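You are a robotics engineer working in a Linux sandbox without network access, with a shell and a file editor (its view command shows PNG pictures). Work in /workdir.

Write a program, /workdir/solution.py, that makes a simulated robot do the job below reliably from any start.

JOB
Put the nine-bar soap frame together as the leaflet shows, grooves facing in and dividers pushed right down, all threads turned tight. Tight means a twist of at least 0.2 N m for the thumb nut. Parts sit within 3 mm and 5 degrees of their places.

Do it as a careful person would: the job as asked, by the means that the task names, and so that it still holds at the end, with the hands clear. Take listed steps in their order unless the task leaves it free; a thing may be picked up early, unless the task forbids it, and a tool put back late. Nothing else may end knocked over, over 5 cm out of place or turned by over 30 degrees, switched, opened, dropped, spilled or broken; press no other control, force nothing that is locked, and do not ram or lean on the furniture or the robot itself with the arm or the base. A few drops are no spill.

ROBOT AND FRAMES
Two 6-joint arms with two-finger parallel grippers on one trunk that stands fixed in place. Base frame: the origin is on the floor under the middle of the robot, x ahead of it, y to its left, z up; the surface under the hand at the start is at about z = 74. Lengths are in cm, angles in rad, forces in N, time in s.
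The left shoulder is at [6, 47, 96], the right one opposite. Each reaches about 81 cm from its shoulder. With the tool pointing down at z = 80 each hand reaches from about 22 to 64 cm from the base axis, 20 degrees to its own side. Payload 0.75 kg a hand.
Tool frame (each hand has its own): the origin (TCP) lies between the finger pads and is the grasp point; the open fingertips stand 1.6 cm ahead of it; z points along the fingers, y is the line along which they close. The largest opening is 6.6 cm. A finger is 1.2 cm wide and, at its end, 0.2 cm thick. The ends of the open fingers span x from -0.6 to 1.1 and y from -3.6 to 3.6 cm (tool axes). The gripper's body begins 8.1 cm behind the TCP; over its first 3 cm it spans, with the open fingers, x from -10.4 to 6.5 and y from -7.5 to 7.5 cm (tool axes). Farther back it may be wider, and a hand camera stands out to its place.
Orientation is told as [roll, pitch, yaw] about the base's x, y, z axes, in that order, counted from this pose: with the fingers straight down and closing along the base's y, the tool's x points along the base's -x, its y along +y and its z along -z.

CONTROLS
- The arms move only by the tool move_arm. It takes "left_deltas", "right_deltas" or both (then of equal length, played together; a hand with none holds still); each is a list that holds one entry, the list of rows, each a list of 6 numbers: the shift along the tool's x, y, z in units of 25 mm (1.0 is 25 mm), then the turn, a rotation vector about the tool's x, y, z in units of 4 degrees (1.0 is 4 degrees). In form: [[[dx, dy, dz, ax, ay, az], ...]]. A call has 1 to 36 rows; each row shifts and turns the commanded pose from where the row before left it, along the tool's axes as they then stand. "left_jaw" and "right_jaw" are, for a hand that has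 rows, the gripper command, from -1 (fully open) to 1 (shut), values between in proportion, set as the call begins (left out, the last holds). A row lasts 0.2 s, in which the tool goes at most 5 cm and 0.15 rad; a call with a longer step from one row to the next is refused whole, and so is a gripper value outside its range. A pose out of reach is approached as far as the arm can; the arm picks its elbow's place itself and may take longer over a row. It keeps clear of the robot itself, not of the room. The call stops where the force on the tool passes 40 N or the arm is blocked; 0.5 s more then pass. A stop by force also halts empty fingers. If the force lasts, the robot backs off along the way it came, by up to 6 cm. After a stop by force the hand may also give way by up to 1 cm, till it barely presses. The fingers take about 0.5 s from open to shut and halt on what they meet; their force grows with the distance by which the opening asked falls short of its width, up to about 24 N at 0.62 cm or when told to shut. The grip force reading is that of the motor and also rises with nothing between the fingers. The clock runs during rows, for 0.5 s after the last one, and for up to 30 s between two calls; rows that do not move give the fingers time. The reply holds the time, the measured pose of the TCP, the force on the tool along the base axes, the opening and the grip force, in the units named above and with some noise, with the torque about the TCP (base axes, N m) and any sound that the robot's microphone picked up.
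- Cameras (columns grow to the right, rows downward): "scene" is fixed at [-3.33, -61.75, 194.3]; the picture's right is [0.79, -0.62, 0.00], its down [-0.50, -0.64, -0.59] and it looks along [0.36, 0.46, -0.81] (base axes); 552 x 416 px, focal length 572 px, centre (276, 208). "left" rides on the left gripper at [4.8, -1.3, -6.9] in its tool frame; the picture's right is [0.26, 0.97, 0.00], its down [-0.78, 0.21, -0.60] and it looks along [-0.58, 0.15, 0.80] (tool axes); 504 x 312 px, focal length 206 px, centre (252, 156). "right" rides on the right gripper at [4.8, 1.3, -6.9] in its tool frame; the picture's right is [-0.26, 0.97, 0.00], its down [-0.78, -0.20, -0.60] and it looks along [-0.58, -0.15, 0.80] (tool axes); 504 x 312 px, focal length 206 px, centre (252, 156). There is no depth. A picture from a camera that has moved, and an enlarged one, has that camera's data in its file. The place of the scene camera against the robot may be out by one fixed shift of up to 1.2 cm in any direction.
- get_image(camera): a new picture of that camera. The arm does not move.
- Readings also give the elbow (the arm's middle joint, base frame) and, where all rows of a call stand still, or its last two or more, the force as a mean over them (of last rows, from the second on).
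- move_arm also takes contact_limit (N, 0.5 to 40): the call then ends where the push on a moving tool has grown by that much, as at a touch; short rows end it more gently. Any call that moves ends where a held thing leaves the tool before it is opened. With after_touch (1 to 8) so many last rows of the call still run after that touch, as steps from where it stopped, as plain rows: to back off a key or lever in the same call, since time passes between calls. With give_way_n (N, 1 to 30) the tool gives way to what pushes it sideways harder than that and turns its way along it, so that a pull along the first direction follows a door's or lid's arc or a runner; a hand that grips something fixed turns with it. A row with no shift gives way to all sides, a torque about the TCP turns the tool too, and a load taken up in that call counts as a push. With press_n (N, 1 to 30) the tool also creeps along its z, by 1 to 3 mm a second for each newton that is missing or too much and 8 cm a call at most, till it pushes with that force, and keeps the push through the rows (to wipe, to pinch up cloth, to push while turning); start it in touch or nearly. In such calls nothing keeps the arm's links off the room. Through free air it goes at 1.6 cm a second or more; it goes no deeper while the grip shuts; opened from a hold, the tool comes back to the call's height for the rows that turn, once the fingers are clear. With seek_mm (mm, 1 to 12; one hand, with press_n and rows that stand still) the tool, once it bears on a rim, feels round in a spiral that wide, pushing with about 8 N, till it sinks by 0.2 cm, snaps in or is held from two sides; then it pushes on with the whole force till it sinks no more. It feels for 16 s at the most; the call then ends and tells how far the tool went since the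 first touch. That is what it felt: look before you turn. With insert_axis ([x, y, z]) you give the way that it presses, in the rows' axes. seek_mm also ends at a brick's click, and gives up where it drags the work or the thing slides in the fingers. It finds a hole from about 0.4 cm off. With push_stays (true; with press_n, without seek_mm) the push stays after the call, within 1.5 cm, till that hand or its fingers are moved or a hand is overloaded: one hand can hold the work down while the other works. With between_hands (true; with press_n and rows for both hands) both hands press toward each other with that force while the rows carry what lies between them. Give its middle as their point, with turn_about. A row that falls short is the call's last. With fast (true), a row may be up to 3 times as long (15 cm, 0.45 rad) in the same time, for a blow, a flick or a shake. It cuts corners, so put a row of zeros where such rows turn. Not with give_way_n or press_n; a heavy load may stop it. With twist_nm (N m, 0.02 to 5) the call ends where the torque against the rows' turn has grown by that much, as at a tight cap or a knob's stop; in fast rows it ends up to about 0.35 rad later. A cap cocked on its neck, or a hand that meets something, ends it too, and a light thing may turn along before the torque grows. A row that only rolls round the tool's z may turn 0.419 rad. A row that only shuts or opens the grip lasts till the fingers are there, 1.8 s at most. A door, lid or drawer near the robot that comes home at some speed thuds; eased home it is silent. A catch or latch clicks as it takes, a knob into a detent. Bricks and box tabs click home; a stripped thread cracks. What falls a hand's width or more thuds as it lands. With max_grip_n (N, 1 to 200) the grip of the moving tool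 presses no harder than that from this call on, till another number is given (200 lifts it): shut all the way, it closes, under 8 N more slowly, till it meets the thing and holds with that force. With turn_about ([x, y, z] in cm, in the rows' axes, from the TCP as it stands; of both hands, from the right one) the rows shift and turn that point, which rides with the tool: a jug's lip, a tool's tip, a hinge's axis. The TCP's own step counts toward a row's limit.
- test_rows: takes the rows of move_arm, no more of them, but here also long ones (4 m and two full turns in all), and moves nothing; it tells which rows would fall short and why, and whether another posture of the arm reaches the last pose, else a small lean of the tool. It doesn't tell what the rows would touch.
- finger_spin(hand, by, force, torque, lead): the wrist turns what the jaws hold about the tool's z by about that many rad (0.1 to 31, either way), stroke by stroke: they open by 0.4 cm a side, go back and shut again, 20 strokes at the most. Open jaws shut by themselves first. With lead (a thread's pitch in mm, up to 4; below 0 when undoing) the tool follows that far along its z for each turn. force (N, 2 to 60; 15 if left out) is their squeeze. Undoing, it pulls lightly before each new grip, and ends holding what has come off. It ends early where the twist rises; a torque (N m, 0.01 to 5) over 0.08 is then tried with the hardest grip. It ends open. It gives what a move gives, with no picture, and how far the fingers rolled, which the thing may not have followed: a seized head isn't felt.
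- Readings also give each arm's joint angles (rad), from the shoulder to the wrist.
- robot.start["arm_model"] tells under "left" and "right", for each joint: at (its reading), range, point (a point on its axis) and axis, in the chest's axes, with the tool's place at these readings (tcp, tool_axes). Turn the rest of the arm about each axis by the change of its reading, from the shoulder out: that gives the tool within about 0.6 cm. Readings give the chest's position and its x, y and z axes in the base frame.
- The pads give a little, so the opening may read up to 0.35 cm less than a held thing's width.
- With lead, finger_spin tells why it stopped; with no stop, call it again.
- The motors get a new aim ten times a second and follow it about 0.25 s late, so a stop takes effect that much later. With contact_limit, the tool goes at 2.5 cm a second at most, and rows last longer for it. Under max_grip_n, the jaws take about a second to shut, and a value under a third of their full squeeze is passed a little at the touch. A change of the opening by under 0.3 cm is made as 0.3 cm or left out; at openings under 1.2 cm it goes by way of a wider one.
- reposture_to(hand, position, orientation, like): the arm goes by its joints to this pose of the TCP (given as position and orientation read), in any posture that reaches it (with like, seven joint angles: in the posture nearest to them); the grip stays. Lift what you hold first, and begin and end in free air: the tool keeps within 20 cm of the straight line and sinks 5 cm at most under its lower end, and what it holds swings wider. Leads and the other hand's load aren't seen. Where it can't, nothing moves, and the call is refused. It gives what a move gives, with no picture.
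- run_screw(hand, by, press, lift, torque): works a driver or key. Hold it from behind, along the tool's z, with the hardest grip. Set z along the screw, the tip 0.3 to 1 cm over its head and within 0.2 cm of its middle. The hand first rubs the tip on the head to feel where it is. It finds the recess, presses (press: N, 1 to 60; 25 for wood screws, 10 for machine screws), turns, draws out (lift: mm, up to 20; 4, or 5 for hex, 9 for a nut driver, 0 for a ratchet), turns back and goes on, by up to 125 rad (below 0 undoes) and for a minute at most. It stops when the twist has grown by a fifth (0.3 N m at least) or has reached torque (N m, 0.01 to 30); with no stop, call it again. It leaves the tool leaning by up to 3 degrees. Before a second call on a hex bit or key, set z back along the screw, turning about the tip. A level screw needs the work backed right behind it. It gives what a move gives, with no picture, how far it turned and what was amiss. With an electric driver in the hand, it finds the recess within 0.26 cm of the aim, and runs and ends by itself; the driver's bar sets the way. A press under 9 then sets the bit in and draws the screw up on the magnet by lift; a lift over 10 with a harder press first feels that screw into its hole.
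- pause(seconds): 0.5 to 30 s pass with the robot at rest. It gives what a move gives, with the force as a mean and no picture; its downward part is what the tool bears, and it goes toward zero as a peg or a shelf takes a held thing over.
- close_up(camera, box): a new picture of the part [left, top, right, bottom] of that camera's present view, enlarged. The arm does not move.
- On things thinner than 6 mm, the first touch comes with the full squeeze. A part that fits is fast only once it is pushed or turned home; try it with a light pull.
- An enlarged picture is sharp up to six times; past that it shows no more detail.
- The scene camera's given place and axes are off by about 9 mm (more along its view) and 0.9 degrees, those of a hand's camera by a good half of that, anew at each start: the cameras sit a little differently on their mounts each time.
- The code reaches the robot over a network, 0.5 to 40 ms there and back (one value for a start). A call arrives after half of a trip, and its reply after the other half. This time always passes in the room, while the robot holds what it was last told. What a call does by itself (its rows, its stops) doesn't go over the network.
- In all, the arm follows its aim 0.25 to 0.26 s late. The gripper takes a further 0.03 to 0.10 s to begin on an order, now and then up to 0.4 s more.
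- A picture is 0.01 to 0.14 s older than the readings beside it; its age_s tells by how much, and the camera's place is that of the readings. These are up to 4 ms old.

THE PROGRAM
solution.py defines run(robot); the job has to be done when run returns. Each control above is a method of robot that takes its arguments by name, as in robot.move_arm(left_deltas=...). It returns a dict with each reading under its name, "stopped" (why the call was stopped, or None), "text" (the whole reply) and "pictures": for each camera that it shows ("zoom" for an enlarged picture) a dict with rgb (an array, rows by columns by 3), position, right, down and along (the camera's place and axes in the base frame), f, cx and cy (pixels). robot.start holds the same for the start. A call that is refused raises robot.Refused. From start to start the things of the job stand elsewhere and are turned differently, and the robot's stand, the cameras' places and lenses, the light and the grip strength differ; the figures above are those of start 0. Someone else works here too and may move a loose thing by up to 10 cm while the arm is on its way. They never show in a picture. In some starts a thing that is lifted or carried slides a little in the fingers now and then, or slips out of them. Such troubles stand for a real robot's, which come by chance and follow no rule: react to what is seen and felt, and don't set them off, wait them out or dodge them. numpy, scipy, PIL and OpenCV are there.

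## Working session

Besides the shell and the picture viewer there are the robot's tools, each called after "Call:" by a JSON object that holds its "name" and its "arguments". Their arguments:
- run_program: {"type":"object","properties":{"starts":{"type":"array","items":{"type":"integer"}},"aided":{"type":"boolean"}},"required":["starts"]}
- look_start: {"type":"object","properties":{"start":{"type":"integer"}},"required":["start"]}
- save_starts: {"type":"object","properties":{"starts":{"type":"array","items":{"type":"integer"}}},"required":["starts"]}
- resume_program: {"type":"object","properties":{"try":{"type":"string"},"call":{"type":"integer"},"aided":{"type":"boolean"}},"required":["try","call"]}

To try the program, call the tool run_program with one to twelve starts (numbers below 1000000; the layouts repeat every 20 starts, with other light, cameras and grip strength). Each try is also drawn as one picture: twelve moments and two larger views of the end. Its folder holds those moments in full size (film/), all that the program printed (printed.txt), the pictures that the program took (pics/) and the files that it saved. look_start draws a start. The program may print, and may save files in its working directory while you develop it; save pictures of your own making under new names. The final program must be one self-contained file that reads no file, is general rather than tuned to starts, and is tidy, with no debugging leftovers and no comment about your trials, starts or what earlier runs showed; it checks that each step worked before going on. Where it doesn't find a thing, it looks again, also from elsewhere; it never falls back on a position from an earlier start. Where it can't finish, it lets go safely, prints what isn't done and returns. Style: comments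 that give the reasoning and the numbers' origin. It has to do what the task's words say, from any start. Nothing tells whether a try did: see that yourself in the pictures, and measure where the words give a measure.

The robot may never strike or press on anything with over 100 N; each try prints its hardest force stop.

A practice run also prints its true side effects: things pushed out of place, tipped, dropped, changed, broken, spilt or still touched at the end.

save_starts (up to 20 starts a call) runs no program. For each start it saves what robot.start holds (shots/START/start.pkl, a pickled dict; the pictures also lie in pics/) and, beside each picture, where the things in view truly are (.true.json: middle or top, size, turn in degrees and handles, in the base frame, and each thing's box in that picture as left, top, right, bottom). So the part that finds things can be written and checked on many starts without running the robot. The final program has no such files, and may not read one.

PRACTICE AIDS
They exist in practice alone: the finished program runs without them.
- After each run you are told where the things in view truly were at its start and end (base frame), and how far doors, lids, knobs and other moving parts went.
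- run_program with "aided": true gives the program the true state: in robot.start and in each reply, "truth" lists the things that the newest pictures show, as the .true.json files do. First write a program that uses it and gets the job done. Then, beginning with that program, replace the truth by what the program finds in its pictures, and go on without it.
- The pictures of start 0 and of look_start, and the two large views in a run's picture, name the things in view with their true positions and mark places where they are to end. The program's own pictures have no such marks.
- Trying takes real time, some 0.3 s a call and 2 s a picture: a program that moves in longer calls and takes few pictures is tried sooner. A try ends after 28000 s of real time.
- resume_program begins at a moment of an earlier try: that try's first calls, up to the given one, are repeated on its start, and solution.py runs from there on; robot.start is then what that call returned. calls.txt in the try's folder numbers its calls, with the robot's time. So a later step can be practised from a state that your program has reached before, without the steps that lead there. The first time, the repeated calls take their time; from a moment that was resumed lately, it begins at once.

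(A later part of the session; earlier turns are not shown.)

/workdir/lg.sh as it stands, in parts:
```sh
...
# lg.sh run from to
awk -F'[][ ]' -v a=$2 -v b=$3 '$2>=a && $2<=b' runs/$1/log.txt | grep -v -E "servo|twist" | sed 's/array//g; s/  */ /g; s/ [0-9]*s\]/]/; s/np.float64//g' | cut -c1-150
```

```bash
cd /workdir && for s in 140 141 142 143 144 145 146 147 148 149 150 154; do echo "== $s"; grep -E "DROP|FOUND|TROUBLE|end$" runs/032_start$s/log.txt | sed 's/array//g; s/  */ /g; s/ [0-9]*s\]/]/; s/np.float64//g' | cut -c1-150 | awk '{k=$0; sub(/^\[[0-9]*\] /,"",k); if (k!=p) print; p=k}' | head -40; done | head -330
```

```text
== 140
[71] DROP side [48.55 24.16 90.07]
[73] TROUBLE the arm was stopped: dropped on purpose
[82] FOUND side [50.04 26.65 79.71] x [-0.67 0.74 -0.02] z [-0.74 -0.67 -0.03] TRUE [49.8, 26.3, 79.7] y-48.0 t88
[82] FOUND long divider [49.29 31.1 76.92] x [-0.04 1. 0. ] z [-0.06 -0. 1. ] TRUE [49.1, 30.8, 76.9] y-88.0 t3
[82] FOUND long divider [45.69 30.98 76.95] x [-0.04 1. -0. ] z [-0.05 -0. 1. ] TRUE [45.5, 30.7, 76.9] y-88.0 t2
[162] TROUBLE a side is not where it was
[195] TROUBLE the side has its grooves on the other side
[303] DROP end [ 54.14 -27.3 83.08]
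[305] TROUBLE the arm was stopped: dropped on purpose
[318] FOUND end [ 58.76 -27.22 77.12] x [-0.01 1. -0. ] z [-0.01 0. 1. ] TRUE [58.2, -27.5, 77.1] y-90.0 t0
[356] TROUBLE a end is not where it was
[371] FOUND end [ 54.3 -27.29 77.13] x [-0.01 1. 0. ] z [-0. -0. 1.] TRUE [53.7, -27.6, 77.1] y-90.0 t0
[381] DROP end [49.51 1.59 86.33]
[383] TROUBLE the arm was stopped: dropped on purpose
[394] FOUND end [47.43 1.67 76.61] x [-0.01 1. -0. ] z [ 1. 0.01 -0. ] TRUE [47.0, 1.4, 76.5] y-90.0 t90
[463] DROP long divider [43.99 25.56 87.25]
[465] TROUBLE the arm was stopped: dropped on purpose
[474] FOUND long divider [49.36 31.15 76.92] x [-0.04 1. 0. ] z [-0.01 -0. 1. ] TRUE [49.2, 30.8, 76.9] y-88.0 t0
[512] TROUBLE a long divider is not where it was
[526] FOUND long divider [44.18 22.45 76.66] x [-0.47 0.88 0.1 ] z [-0.85 -0.48 0.22] TRUE [44.0, 22.2, 76.7] y-62.0 t79
[526] FOUND bar [41.66 30.84 76.18] x [-0.03 1. 0. ] z [ 0. -0. 1.] TRUE [41.6, 30.6, 76.2] y-89.0 t0
[535] TROUBLE the fingers shut to 0.0 cm on the long divider, which is 4.2 cm thick
[584] DROP long divider [35.66 -0.94 95.16]
[586] TROUBLE the arm was stopped: dropped on purpose
[595] FOUND long divider [34.63 1.48 80.42] x [ 0.91 0.42 -0. ] z [-0.42 0.91 -0.01] TRUE [34.3, 1.3, 80.4] y24.0 t90
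[733] DROP bar [30.62 28.89 84.83]
[735] TROUBLE the arm was stopped: dropped on purpose
[748] FOUND bar [31.01 28.79 74.6 ] x [ 0.05 1. -0. ] z [0. 0. 1.] TRUE [30.9, 28.6, 74.6] y-94.0 t0
[748] FOUND bar [41.23 30.67 76.19] x [ 0.06 1. -0. ] z [ 0.01 -0. 1. ] TRUE [41.1, 30.4, 76.2] y-94.0 t0
[791] DROP bar [40.53 10.97 85.37]
[793] TROUBLE the arm was stopped: dropped on purpose
[806] FOUND bar [35.74 22.14 76.21] x [ 0.69 0.72 -0. ] z [ 0. -0. 1.] TRUE [35.6, 21.9, 76.2] y-135.0 t180
[819] TROUBLE the bar has turned in the fingers so that it cannot be put in
[907] DROP nut [50.43 -7.28 85.94]
[909] TROUBLE the arm was stopped: dropped on purpose
[927] NOTFOUND [([26.8, -6.6, 82.8], -125.0, 0), ([38.3, -30.6, 75.6], -5.0, 0), ([69.7, -37.5, 74.8], -123.0, 0)]
[965] TROUBLE a nut is not where it was
[982] FOUND nut [ 64.57 -37.69 74.8 ] x [1. 0.06 0. ] z [-0. 0.01 1. ] TRUE [63.6, -38.0, 74.8] y-123.0 t0
[982] NOTFOUND [([26.8, -6.6, 82.8], -125.0, 0), ([63.6, -38.0, 74.8], -123.0, 0)]
[1036] TROUBLE a nut is nowhere to be seen
== 141
[207] DROP end [38.56 -2.53 81.54]
[209] TROUBLE the arm was stopped: dropped on purpose
[223] FOUND end [38.65 -2.99 78.37] x [-0. 1. -0.] z [-0. 0. 1.] TRUE [38.0, -2.7, 78.3] y-89.0 t0
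[267] DROP long divider [46.98 29.08 80.32]
[269] TROUBLE the arm was stopped: dropped on purpose
[282] FOUND long divider [46.73 28.71 76.85] x [-0.03 1. 0. ] z [-0.04 -0. 1. ] TRUE [45.9, 29.1, 76.9] y-88.0 t7
[413] DROP cross divider [ 50.21 -28.16 87.12]
[415] TROUBLE the arm was stopped: dropped on purpose
[424] FOUND cross divider [ 50.4 -28.46 77.01] x [ 0.01 1. -0. ] z [ 0.12 -0. 0.99] TRUE [50.0, -27.9, 76.9] y-90.0 t7
[602] TROUBLE a nut is not where it was
[616] FOUND nut [ 48.34 -25.72 75.69] x [ 1. 0.09 -0. ] z [0. 0. 1.] TRUE [47.8, -24.9, 75.6] y83.0 t0
[627] DROP nut [ 48.26 -26.01 84.61]
[629] TROUBLE the arm was stopped: dropped on purpose
[642] FOUND nut [ 48.26 -26.06 75.64] x [ 0.97 0.23 -0. ] z [0. 0. 1.] TRUE [47.8, -25.2, 75.6] y83.0 t0
[674] TROUBLE no hand can bring a nut from where it lies to where it has to go
[687] FOUND nut [ 67.07 -14.47 74.9 ] x [ 0.97 -0.26 -0. ] z [0. 0. 1.] TRUE [66.3, -13.3, 74.8] y-130.0 t0
[702] DROP nut [46.57 8.31 86.44]
[704] TROUBLE the arm was stopped: dropped on purpose
[718] FOUND nut [43.51 1.67 77.29] x [-0.36 0.45 -0.82] z [0.76 0.65 0.02] TRUE [42.6, 2.4, 77.2] y-48.0 t90
[718] TROUBLE no hand can bring a nut from where it lies to where it has to go
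[736] FOUND nut [43.52 1.67 77.29] x [-0.57 0.64 -0.52] z [0.75 0.67 0.01] TRUE [42.6, 2.4, 77.2] y-48.0 t90
[736] TROUBLE no hand can bring a nut from where it lies to where it has to go
[750] FOUND nut [43.5 1.7 77.23] x [-0.65 0.76 0.05] z [0.76 0.65 0.03] TRUE [42.6, 2.4, 77.2] y-48.0 t90
[750] TROUBLE no hand can bring a nut from where it lies to where it has to go
[767] NOTFOUND [([42.6, 2.4, 77.2], -48.0, 90), ([46.0, -14.3, 82.8], 117.0, 0), ([29.6, 9.1, 82.8], 63.0, 0), ([29.9, -14.5, 82.8], 29.0, 0)]
[787] TROUBLE a nut is nowhere to be seen
[851] end
== 142
[119] DROP side [46.74 2.75 89.81]
[121] TROUBLE the arm was stopped: dropped on purpose
[132] FOUND side [47. 1.65 81.07] x [-0. 0.96 0.29] z [-0.02 -0.29 0.96] TRUE [47.3, 1.4, 81.0] y-90.0 t17
[214] DROP end [ 57.79 -27.23 84.76]
[216] TROUBLE the arm was stopped: dropped on purpose
[226] FOUND end [ 63.54 -26.17 74.51] x [-0.02 1. -0. ] z [-1. -0.02 -0.02] TRUE [63.9, -26.4, 74.5] y-89.0 t90
[226] FOUND cross divider [ 46.08 -27.33 76.89] x [-0. 1. -0.] z [0.06 0. 1. ] TRUE [46.4, -27.5, 76.9] y-90.0 t4
[226] FOUND cross divider [ 49.69 -27.32 76.93] x [-0. 1. -0.] z [0.04 0. 1. ] TRUE [50.0, -27.5, 76.9] y-90.0 t4
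[226] TROUBLE no hand can bring a end from where it lies to where it has to go
[236] FOUND end [ 63.57 -26.14 74.52] x [-0.02 1. -0. ] z [-1. -0.02 -0.02] TRUE [63.9, -26.4, 74.5] y-89.0 t90
[236] TROUBLE no hand can bring a end from where it lies to where it has to go
[246] FOUND end [ 63.54 -26.1 74.57] x [-0.02 1. -0. ] z [-1. -0.02 -0.02] TRUE [63.9, -26.4, 74.5] y-89.0 t90
[246] TROUBLE no hand can bring a end from where it lies to where it has to go
[256] FOUND end [ 63.56 -26.11 74.55] x [-0.01 1. -0.01] z [-1. -0.01 -0.02] TRUE [63.9, -26.4, 74.5] y-89.0 t90
[329] TROUBLE a end is not where it was
[403] end
== 143
[31] DROP bar [28.33 4.95 89.22]
[33] TROUBLE the arm was stopped: dropped on purpose
[43] FOUND bar [27.68 4.67 75.02] x [-0.44 0.9 -0. ] z [ 0.9 0.44 -0.01] TRUE [27.9, 4.5, 75.0] y-64.0 t90
[71] TROUBLE the bar lies otherwise than it seemed from afar
[218] DROP end [ 48.61 -42.36 80.29]
[220] TROUBLE the arm was stopped: dropped on purpose
[238] FOUND end [ 49.3 -42.39 77.72] x [ 0. -1. 0.] z [-0.27 -0. -0.96] TRUE [49.3, -42.6, 77.6] y-90.0 t17
[276] TROUBLE no hand can bring a end from where it lies to where it has to go
[290] FOUND end [ 49.29 -42.41 77.71] x [ 0. -1. 0.01] z [-0.26 -0.01 -0.96] TRUE [49.3, -42.6, 77.6] y-90.0 t16
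[290] TROUBLE no hand can bring a end from where it lies to where it has to go
[299] FOUND end [ 49.3 -42.42 77.69] x [ 0. -1. 0.01] z [-0.26 -0.01 -0.96] TRUE [49.3, -42.6, 77.6] y-90.0 t16
[299] TROUBLE no hand can bring a end from where it lies to where it has to go
[308] FOUND end [ 49.29 -42.41 77.72] x [ 0. -1. 0.] z [-0.26 -0. -0.96] TRUE [49.3, -42.6, 77.6] y-90.0 t16
[308] TROUBLE no hand can bring a end from where it lies to where it has to go
[317] FOUND end [ 49.28 -42.41 77.73] x [ 0. -1. 0.] z [-0.26 -0. -0.96] TRUE [49.3, -42.6, 77.6] y-90.0 t16
[317] TROUBLE no hand can bring a end from where it lies to where it has to go
[326] FOUND end [ 49.3 -42.42 77.7 ] x [ 0. -1. 0.01] z [-0.26 -0.01 -0.96] TRUE [49.3, -42.6, 77.6] y-90.0 t16
[326] TROUBLE no hand can bring a end from where it lies to where it has to go
[335] FOUND end [ 49.29 -42.41 77.74] x [ 0. -1. 0.01] z [-0.26 -0.01 -0.97] TRUE [49.3, -42.6, 77.6] y-90.0 t16
[335] TROUBLE no hand can bring a end from where it lies to where it has to go
[344] FOUND end [ 49.28 -42.4 77.72] x [ 0. -1. 0.] z [-0.27 -0. -0.96] TRUE [49.3, -42.6, 77.6] y-90.0 t16
[344] TROUBLE no hand can bring a end from where it lies to where it has to go
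[353] FOUND end [ 49.28 -42.42 77.73] x [ 0. -1. 0.01] z [-0.26 -0.01 -0.96] TRUE [49.3, -42.6, 77.6] y-90.0 t16
[353] TROUBLE no hand can bring a end from where it lies to where it has to go
[354] end
== 144
[118] DROP side [54.35 29.64 80.42]
[120] TROUBLE the arm was stopped: dropped on purpose
[135] FOUND side [54.3 29.61 77.13] x [0.03 1. 0. ] z [-0.01 0. 1. ] TRUE [54.0, 30.2, 77.1] y-91.0 t0
[234] DROP end [45.89 1.88 86.49]
[236] TROUBLE the arm was stopped: dropped on purpose
[246] FOUND end [45.62 1.82 78.32] x [ 0. 1. -0.] z [0.15 0. 0.99] TRUE [45.5, 2.4, 78.3] y-89.0 t10
[518] DROP bar [29.62 34.69 87.99]
[520] TROUBLE the arm was stopped: dropped on purpose
[529] FOUND bar [25.19 35.52 74.67] x [0.05 1. 0. ] z [ 0.01 -0. 1. ] TRUE [24.9, 35.8, 74.6] y88.0 t180
[548] TROUBLE the bar has turned in the fingers so that it cannot be put in
[614] DROP nut [23.53 -6.44 86.58]
[616] TROUBLE the arm was stopped: dropped on purpose
[625] FOUND nut [23.51 -6.31 82.83] x [1. 0.03 0. ] z [-0. -0. 1.] TRUE [23.6, -6.0, 82.8] y128.0 t0
[634] DROP nut [23.42 9.94 86.4 ]
[636] TROUBLE the arm was stopped: dropped on purpose
[645] FOUND nut [23.45 9.87 82.91] x [ 0.95 -0.32 0. ] z [-0. -0. 1.] TRUE [23.5, 10.1, 82.8] y-59.0 t0
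[654] DROP nut [ 42.42 -12.73 83.71]
[656] TROUBLE the arm was stopped: dropped on purpose
[669] FOUND nut [ 44.15 -10.56 75.29] x [-0.99 0.11 0.02] z [0.11 0.99 0.01] TRUE [44.3, -9.9, 75.2] y174.0 t90
[703] TROUBLE no hand can bring a nut from where it lies to where it has to go
[718] FOUND nut [ 44.19 -10.54 75.2 ] x [-0.81 0.13 -0.57] z [0.16 0.99 0.01] TRUE [44.3, -9.9, 75.2] y174.0 t90
[718] TROUBLE no hand can bring a nut from where it lies to where it has to go
[727] FOUND nut [ 44.21 -10.57 75.27] x [-0.99 0.09 -0.1 ] z [0.09 1. 0.01] TRUE [44.3, -9.9, 75.2] y174.0 t90
[727] TROUBLE no hand can bring a nut from where it lies to where it has to go
[747] FOUND nut [ 44.22 -10.53 75.25] x [-1. 0.05 -0.06] z [ 0.05 1. -0. ] TRUE [44.3, -9.9, 75.2] y174.0 t90
[747] TROUBLE no hand can bring a nut from where it lies to where it has to go
[764] NOTFOUND [([23.5, 10.1, 82.8], -59.0, 0), ([23.6, -6.0, 82.8], 128.0, 0), ([44.3, -9.9, 75.2], 174.0, 90), ([47.2, -5.7, 82.8], 33.0, 0)]
[784] TROUBLE a nut is nowhere to be seen
[805] TROUBLE no hand can bring a nut from where it lies to where it has to go
[827] NOTFOUND [([23.5, 10.1, 82.8], -59.0, 0), ([23.6, -6.0, 82.8], 128.0, 0), ([44.3, -9.9, 75.2], 174.0, 90), ([47.2, -5.7, 82.8], 33.0, 0)]
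[843] TROUBLE no hand can bring a nut from where it lies to where it has to go
[866] FOUND nut [ 44.19 -10.52 75.25] x [-0.99 0.12 -0.01] z [ 0.12 0.99 -0.01] TRUE [44.3, -9.9, 75.2] y174.0 t90
[866] TROUBLE no hand can bring a nut from where it lies to where it has to go
[867] end
== 145
[32] DROP nut [29.32 -4.1 84.51]
[34] TROUBLE the arm was stopped: dropped on purpose
[48] FOUND nut [29.33 -4.07 74.77] x [ 1. 0.08 -0. ] z [-0. 0. 1.] TRUE [29.4, -4.1, 74.8] y-165.0 t0
[256] DROP long divider [42.14 14.95 86.68]
[258] TROUBLE the arm was stopped: dropped on purpose
[267] FOUND long divider [46.05 14.97 76.77] x [0.03 1. 0.02] z [ 0.07 -0.02 1. ] TRUE [46.2, 14.8, 76.9] y-92.0 t5
[267] FOUND long divider [43.05 15.99 76.37] x [-0.03 1. 0. ] z [ 1. 0.03 -0.03] TRUE [43.2, 15.8, 76.3] y-89.0 t90
[316] DROP long divider [34.22 -0.02 92.37]
[318] TROUBLE the arm was stopped: dropped on purpose
[328] FOUND long divider [33.18 -0.16 79.74] x [ 0.35 0.9 -0.28] z [ 0.94 -0.34 0.1 ] TRUE [33.3, -0.2, 79.7] y-112.0 t84
[389] DROP cross divider [ 40.73 -40.87 87.42]
[391] TROUBLE the arm was stopped: dropped on purpose
[405] FOUND cross divider [ 43.29 -41.06 77.09] x [-0.01 1. -0. ] z [0.94 0.01 0.34] TRUE [42.9, -41.1, 77.0] y-90.0 t67
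[405] FOUND cross divider [ 43.17 -41.07 77.07] x [-0.01 1. 0. ] z [0.92 0.01 0.39] TRUE [42.9, -41.1, 77.0] y-90.0 t67
[407] TROUBLE the cross divider lies otherwise than it seemed from afar
[422] TROUBLE the fingers shut to 3.7 cm on the cross divider, which is 4.2 cm thick
[432] TROUBLE a cross divider is not where it was
[445] FOUND cross divider [ 42.51 -40.94 76.91] x [ 0. 1. -0.] z [0.06 0. 1. ] TRUE [42.4, -40.9, 76.9] y-90.0 t4
[445] FOUND cross divider [ 45.81 -42.47 76.93] x [ 0. 1. -0.01] z [-0.12 0.01 0.99] TRUE [45.7, -42.4, 76.9] y-90.0 t7
[445] FOUND nut [ 35.6 -44.84 75.61] x [ 0.96 -0.28 -0. ] z [0. 0. 1.] TRUE [35.5, -44.8, 75.6] y89.0 t0
[445] FOUND nut [ 35.68 -40.05 75.62] x [ 0.97 0.22 -0. ] z [0. 0. 1.] TRUE [35.6, -40.0, 75.6] y90.0 t0
[490] DROP cross divider [ 46.04 -42.25 80.1 ]
[492] TROUBLE the arm was stopped: dropped on purpose
[506] FOUND cross divider [ 45.96 -42.27 76.95] x [ 0. 1. -0.] z [-0.09 0. 1. ] TRUE [45.9, -42.3, 76.9] y-90.0 t4
[596] DROP bar [38.13 15.1 79.54]
[598] TROUBLE the arm was stopped: dropped on purpose
[612] FOUND bar [38.23 15. 76.22] x [0.07 1. 0. ] z [ 0. -0. 1.] TRUE [38.4, 14.9, 76.2] y-94.0 t0
[654] DROP nut [ 31.54 -36.85 85.73]
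[656] TROUBLE the arm was stopped: dropped on purpose
[677] NOTFOUND [([27.2, 12.0, 74.8], -176.0, 0), ([35.6, -40.0, 75.6], 90.0, 0), ([30.3, -37.4, 75.2], 143.0, 90), ([37.8, -59.7, 74.8], 99.0, 0)]
[793] TROUBLE no hand can bring a nut from where it lies to where it has to go
[817] NOTFOUND [([41.5, -25.2, 82.8], 88.0, 0), ([30.3, -37.4, 75.2], 143.0, 90), ([25.3, -1.7, 82.8], -177.0, 0)]
[841] TROUBLE the right arm has no clear way to [ 29. -45. 76.]
[848] end
== 146
[29] DROP bar [33.24 21.74 77.92]
[31] TROUBLE the arm was stopped: dropped on purpose
[45] FOUND bar [33.26 21.81 74.62] x [-0.05 1. -0. ] z [0. 0. 1.] TRUE [33.1, 21.4, 74.6] y-88.0 t180
[190] DROP end [ 54.17 -27.15 80.23]
[192] TROUBLE the arm was stopped: dropped on purpose
[210] FOUND end [ 54.18 -27.11 77.14] x [-0. 1. -0.] z [-0.01 0. 1. ] TRUE [53.7, -27.5, 77.1] y-90.0 t0
[256] DROP end [ 54.08 -27.23 80.34]
[258] TROUBLE the arm was stopped: dropped on purpose
[271] FOUND end [ 54.25 -26.97 77.13] x [-0. 1. -0.] z [-0.01 0. 1. ] TRUE [53.8, -27.3, 77.1] y-90.0 t0
[380] DROP long divider [48.45 28.1 87.38]
[382] TROUBLE the arm was stopped: dropped on purpose
[391] FOUND long divider [49.52 27.82 77.71] x [-0.13 0.99 0.08] z [ 0.03 -0.07 1. ] TRUE [49.3, 27.4, 77.7] y-83.0 t5
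[433] DROP cross divider [ 46.56 -27.25 81.01]
[435] TROUBLE the arm was stopped: dropped on purpose
[448] FOUND cross divider [ 46.35 -26.94 76.75] x [-0.01 1. 0. ] z [-0.05 -0. 1. ] TRUE [46.0, -27.2, 76.9] y-90.0 t7
[590] DROP nut [ 40.05 -29.68 79.58]
[592] TROUBLE the arm was stopped: dropped on purpose
[605] FOUND nut [ 40.05 -29.63 75.63] x [ 1. -0.06 -0. ] z [0. 0. 1.] TRUE [39.6, -29.9, 75.6] y90.0 t0
[675] DROP nut [ 40.1 -24.81 79.23]
[677] TROUBLE the arm was stopped: dropped on purpose
[691] FOUND nut [ 40.13 -24.82 75.64] x [ 0.98 -0.17 -0. ] z [0. 0. 1.] TRUE [39.7, -25.1, 75.6] y90.0 t0
[728] DROP nut [ 40.08 -24.78 81.16]
[730] TROUBLE the arm was stopped: dropped on purpose
[744] FOUND nut [ 40.17 -24.82 75.64] x [ 0.99 -0.17 0. ] z [0. 0. 1.] TRUE [39.7, -25.1, 75.6] y89.0 t0
[801] end
== 147
[145] TROUBLE the end does not sit in its place: [[0.08 0.07 0.3 ]
[193] DROP end [ 48.24 -27.83 80.63]
[195] TROUBLE the arm was stopped: dropped on purpose
[208] FOUND end [ 48.43 -27.78 77.12] x [ 0. 1. -0.] z [-0. 0. 1.] TRUE [48.8, -27.5, 77.1] y-90.0 t0
[252] DROP long divider [41.42 26.94 87.21]
[254] TROUBLE the arm was stopped: dropped on purpose
[263] FOUND long divider [46.18 30.58 76.9 ] x [-0.08 1. -0. ] z [-0.01 -0. 1. ] TRUE [46.4, 30.8, 76.9] y-85.0 t0
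[303] TROUBLE a long divider is not where it was
[317] FOUND long divider [39.86 26.21 76.93] x [-0.37 0.93 0.06] z [-0.89 -0.37 0.26] TRUE [40.1, 26.4, 76.9] y-68.0 t79
[330] DROP long divider [39.7 26.36 82.71]
[332] TROUBLE the arm was stopped: dropped on purpose
[345] FOUND long divider [40.17 26.42 76.89] x [-0.51 0.86 0.06] z [-0.84 -0.51 0.2 ] TRUE [40.5, 26.6, 76.9] y-59.0 t83
[482] DROP bar [36.21 15.68 87.52]
[484] TROUBLE the arm was stopped: dropped on purpose
[493] FOUND bar [38.96 17.62 75.82] x [-0.98 -0.22 -0. ] z [-0.22 0.98 0. ] TRUE [39.3, 17.9, 75.8] y13.0 t90
[593] DROP nut [23.64 -7.25 86.23]
[595] TROUBLE the arm was stopped: dropped on purpose
[604] FOUND nut [23.6 -7.27 82.81] x [ 0.99 -0.1 0. ] z [-0. 0. 1.] TRUE [24.2, -6.9, 82.8] y121.0 t0
[648] DROP nut [ 34.46 -22.1 84.99]
[650] TROUBLE the arm was stopped: dropped on purpose
[664] FOUND nut [ 34.57 -22.12 75.6 ] x [ 0.98 -0.2 -0. ] z [0. 0. 1.] TRUE [35.2, -21.7, 75.6] y-161.0 t0
[766] end
== 148
[154] TROUBLE the side does not go down between its guides
[195] DROP side [51.51 16.14 89.42]
[197] TROUBLE the arm was stopped: dropped on purpose
[207] FOUND side [51.73 16.08 78.53] x [0.4 0.92 0. ] z [-0.01 0. 1. ] TRUE [51.7, 16.2, 78.5] y-113.0 t0
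[241] TROUBLE the arm was stopped: stopped in row 8 (right hand): the held thing left the tool; the commanded pose is now the measured one
[254] FOUND side [39.27 1.99 77.95] x [ 0.99 -0.15 0. ] z [-0.01 -0.02 1. ] TRUE [38.3, 2.3, 77.9] y-8.0 t0
[310] TROUBLE a side is not where it was
[372] TROUBLE the side has its grooves on the other side
[424] DROP end [ 52.54 -37.73 80.14]
[426] TROUBLE the arm was stopped: dropped on purpose
[441] FOUND end [ 52.77 -37.75 77.15] x [0. 1. 0.] z [-0.01 -0. 1. ] TRUE [53.0, -37.6, 77.1] y-90.0 t0
[514] TROUBLE the end does not go down between its guides
[605] TROUBLE a base is not where it was
[729] TROUBLE the end does not go down between its guides
[737] TROUBLE a base is not where it was
[815] TROUBLE the end does not go down between its guides
[827] TROUBLE a base is not where it was
[847] end
== 149
[106] DROP side [63.21 22.97 80.19]
[108] TROUBLE the arm was stopped: dropped on purpose
[122] FOUND side [63.24 22.96 77.17] x [-0.06 1. 0. ] z [-0.01 -0. 1. ] TRUE [63.4, 23.2, 77.1] y-86.0 t0
[254] DROP end [55.12 -5.23 86. ]
[256] TROUBLE the arm was stopped: dropped on purpose
[267] FOUND end [52.78 -4.85 78.7 ] x [-0.35 0.89 -0.29] z [0.93 0.38 0.02] TRUE [53.2, -4.6, 78.7] y-68.0 t90
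[362] DROP long divider [50.98 22.44 82.46]
[364] TROUBLE the arm was stopped: dropped on purpose
[377] FOUND long divider [51.12 21.4 76.92] x [-0.06 1. -0. ] z [-0.14 -0.01 0.99] TRUE [51.2, 21.5, 76.9] y-86.0 t7
[422] DROP long divider [51.71 19.81 87.17]
[424] TROUBLE the arm was stopped: dropped on purpose
[433] FOUND long divider [53.1 18.54 76.13] x [ 0.38 0.92 -0.11] z [ 0.92 -0.39 -0.03] TRUE [53.1, 18.7, 76.1] y-112.0 t90
[610] DROP bar [43.98 8.33 87.16]
[612] TROUBLE the arm was stopped: dropped on purpose
[621] FOUND bar [46.82 9.78 75.72] x [-0.96 0.29 -0.03] z [-0.03 0. 1. ] TRUE [47.1, 10.0, 75.7] y-16.0 t3
[687] DROP nut [ 39.74 -23.81 81.91]
[689] TROUBLE the arm was stopped: dropped on purpose
[702] FOUND nut [ 35.12 -24.04 74.31] x [ 1. 0.04 -0.01] z [ 0.01 -0. 1. ] TRUE [35.9, -23.8, 74.8] y65.0 t180
[744] DROP nut [37.25 -7.68 85.41]
[746] TROUBLE the arm was stopped: dropped on purpose
[759] FOUND nut [37.37 -7.7 76.82] x [ 0.9 -0.43 0. ] z [0. 0. 1.] TRUE [37.9, -7.5, 76.8] y112.0 t0
[759] TROUBLE no hand can bring a nut from where it lies to where it has to go
[768] FOUND nut [37.35 -7.71 76.82] x [ 0.98 0.17 -0. ] z [0. 0. 1.] TRUE [37.9, -7.5, 76.8] y112.0 t0
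[768] TROUBLE no hand can bring a nut from where it lies to where it has to go
[777] FOUND nut [37.34 -7.74 76.83] x [ 1. 0.03 -0. ] z [0. 0. 1.] TRUE [37.9, -7.5, 76.8] y112.0 t0
[777] TROUBLE no hand can bring a nut from where it lies to where it has to go
[786] FOUND nut [37.35 -7.75 76.81] x [ 0.81 -0.59 -0. ] z [0. 0. 1.] TRUE [37.9, -7.5, 76.8] y112.0 t0
[786] TROUBLE no hand can bring a nut from where it lies to where it has to go
[795] FOUND nut [37.34 -7.77 76.81] x [ 1. 0.03 -0. ] z [0. 0. 1.] TRUE [37.9, -7.5, 76.8] y112.0 t0
[795] TROUBLE no hand can bring a nut from where it lies to where it has to go
[804] FOUND nut [37.32 -7.79 76.82] x [ 0.97 -0.26 -0. ] z [0. 0. 1.] TRUE [37.9, -7.5, 76.8] y112.0 t0
[804] TROUBLE no hand can bring a nut from where it lies to where it has to go
[813] FOUND nut [37.32 -7.8 76.82] x [ 1. -0.08 -0. ] z [0. 0. 1.] TRUE [37.9, -7.5, 76.8] y112.0 t0
[813] TROUBLE no hand can bring a nut from where it lies to where it has to go
[822] FOUND nut [37.32 -7.82 76.8 ] x [ 0.97 -0.26 -0. ] z [0. 0. 1.] TRUE [37.9, -7.5, 76.8] y112.0 t0
[822] TROUBLE no hand can bring a nut from where it lies to where it has to go
[823] end
== 150
[30] DROP nut [27.1 26.95 78. ]
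[32] TROUBLE the arm was stopped: dropped on purpose
[46] FOUND nut [27.12 27. 74.8 ] x [ 1. -0.06 -0. ] z [ 0. -0. 1.] TRUE [26.7, 27.0, 74.8] y-158.0 t0
[113] DROP side [49.74 35.96 80.23]
[115] TROUBLE the arm was stopped: dropped on purpose
[129] FOUND side [51.73 35.59 76.75] x [0.07 1. 0. ] z [-1. 0.07 -0. ] TRUE [51.3, 35.6, 76.7] y-94.0 t90
[132] TROUBLE the side has its grooves on the other side
[224] DROP end [ 48.89 -22.65 84.52]
[226] TROUBLE the arm was stopped: dropped on purpose
[239] FOUND end [ 49.02 -22.52 77.14] x [0. 1. 0.] z [-0. -0. 1.] TRUE [48.8, -22.4, 77.1] y-90.0 t0
[285] DROP end [ 48.71 -22.67 87.35]
[287] TROUBLE the arm was stopped: dropped on purpose
[296] FOUND end [ 51.24 -22.69 76.69] x [-0.04 1. 0. ] z [1. 0.04 0. ] TRUE [50.9, -22.6, 76.7] y-88.0 t90
[428] DROP cross divider [ 39.41 -17.91 87.19]
[430] TROUBLE the arm was stopped: dropped on purpose
[439] FOUND cross divider [ 30.53 -16.75 75.22] x [0.42 0.9 0.11] z [-0.89 0.43 -0.13] TRUE [30.3, -16.7, 75.2] y-115.0 t94
[483] DROP cross divider [ 30.18 -12.6 89.94]
[485] TROUBLE the arm was stopped: dropped on purpose
[494] FOUND cross divider [ 34.32 -15.96 74.94] x [ 0.94 0.34 -0. ] z [-0.34 0.94 -0.08] TRUE [34.1, -15.9, 74.9] y-160.0 t90
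[590] TROUBLE the robot refused a call: row 22 steps farther than a row can; nothing moved
[593] TROUBLE the left arm has no clear way to [38. 37. 84.]
[603] TROUBLE the robot refused a call: row 13 steps farther than a row can; nothing moved
[607] TROUBLE the left arm has no clear way to [34. 37. 84.]
[617] TROUBLE the robot refused a call: row 12 steps farther than a row can; nothing moved
[620] TROUBLE the left arm has no clear way to [38. 40. 84.]
[632] TROUBLE the robot refused a call: row 13 steps farther than a row can; nothing moved
[635] TROUBLE the left arm has no clear way to [38. 34. 84.]
[638] TROUBLE the left arm has no clear way to [34. 37. 84.]
[641] end
== 154
[86] DROP side [52.4 34.41 80.4 ]
[88] TROUBLE the arm was stopped: dropped on purpose
[101] FOUND side [52.54 34.44 77.12] x [ 0.02 1. -0. ] z [-0.01 0. 1. ] TRUE [53.0, 34.3, 77.1] y-91.0 t0
[183] DROP end [ 57.82 -22.52 81.95]
[185] TROUBLE the arm was stopped: dropped on purpose
[199] FOUND end [ 63.2 -23.49 76.19] x [-0.11 -0.99 0. ] z [0.01 0. 1. ] TRUE [63.2, -23.6, 76.3] y-97.0 t180
[204] TROUBLE the end lies otherwise than it seemed from afar
[213] TROUBLE the end has its grooves on the other side
[241] TROUBLE a end is not where it was
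[318] FOUND end [38.06 13.23 77.95] x [-1. -0.09 0. ] z [-0. 0.01 -1. ] TRUE [38.5, 13.1, 77.9] y5.0 t180
[318] TROUBLE no hand can bring a end from where it lies to where it has to go
```

```bash
cd /workdir && ls runs | awk -F_ '{print $1}' | sort | uniq -c | tr '\n' ' '; echo; python3 - <<'E'
import glob,re
for f in sorted(glob.glob('runs/*/log.txt')):
    L=open(f).read().split('\n');n=0;last=None;out=[]
    for l in L:
        m=re.match(r'\[(\d+) \S+\] shut (.*?) [\d.]+ ',l)
        if m: n+=1;last=(m.group(2),int(m.group(1)))
        if 'TROUBLE' in l and 'left the tool' in l: out.append(f"{last[0]}#{n}(+{int(l[1:].split()[0])-last[1]})")
    if out: print(f[5:-8],n,out)
E
```

```text
      1 002       1 003       1 004       1 005       1 006       1 007       2 008       1 009       2 010       1 011       1 012       1 013       1 014       1 015       1 016       4 017      12 018       2 019       1 020       1 021       1 022       1 023       1 024       1 025       4 026       4 027       8 028       8 029      12 030      12 031      12 032 
028_start65 48 ['side#5(+1)']
030_start109 81 ['bar#14(+1)']
031_start129 17 ['long divider#9(+1)', 'bar#16(+1)']
031_start136 50 ['side#5(+1)', 'bar#14(+1)']
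031_start138 59 ['bar#1(+2)', 'bar#15(+1)']
032_start148 12 ['side#7(+1)']
```

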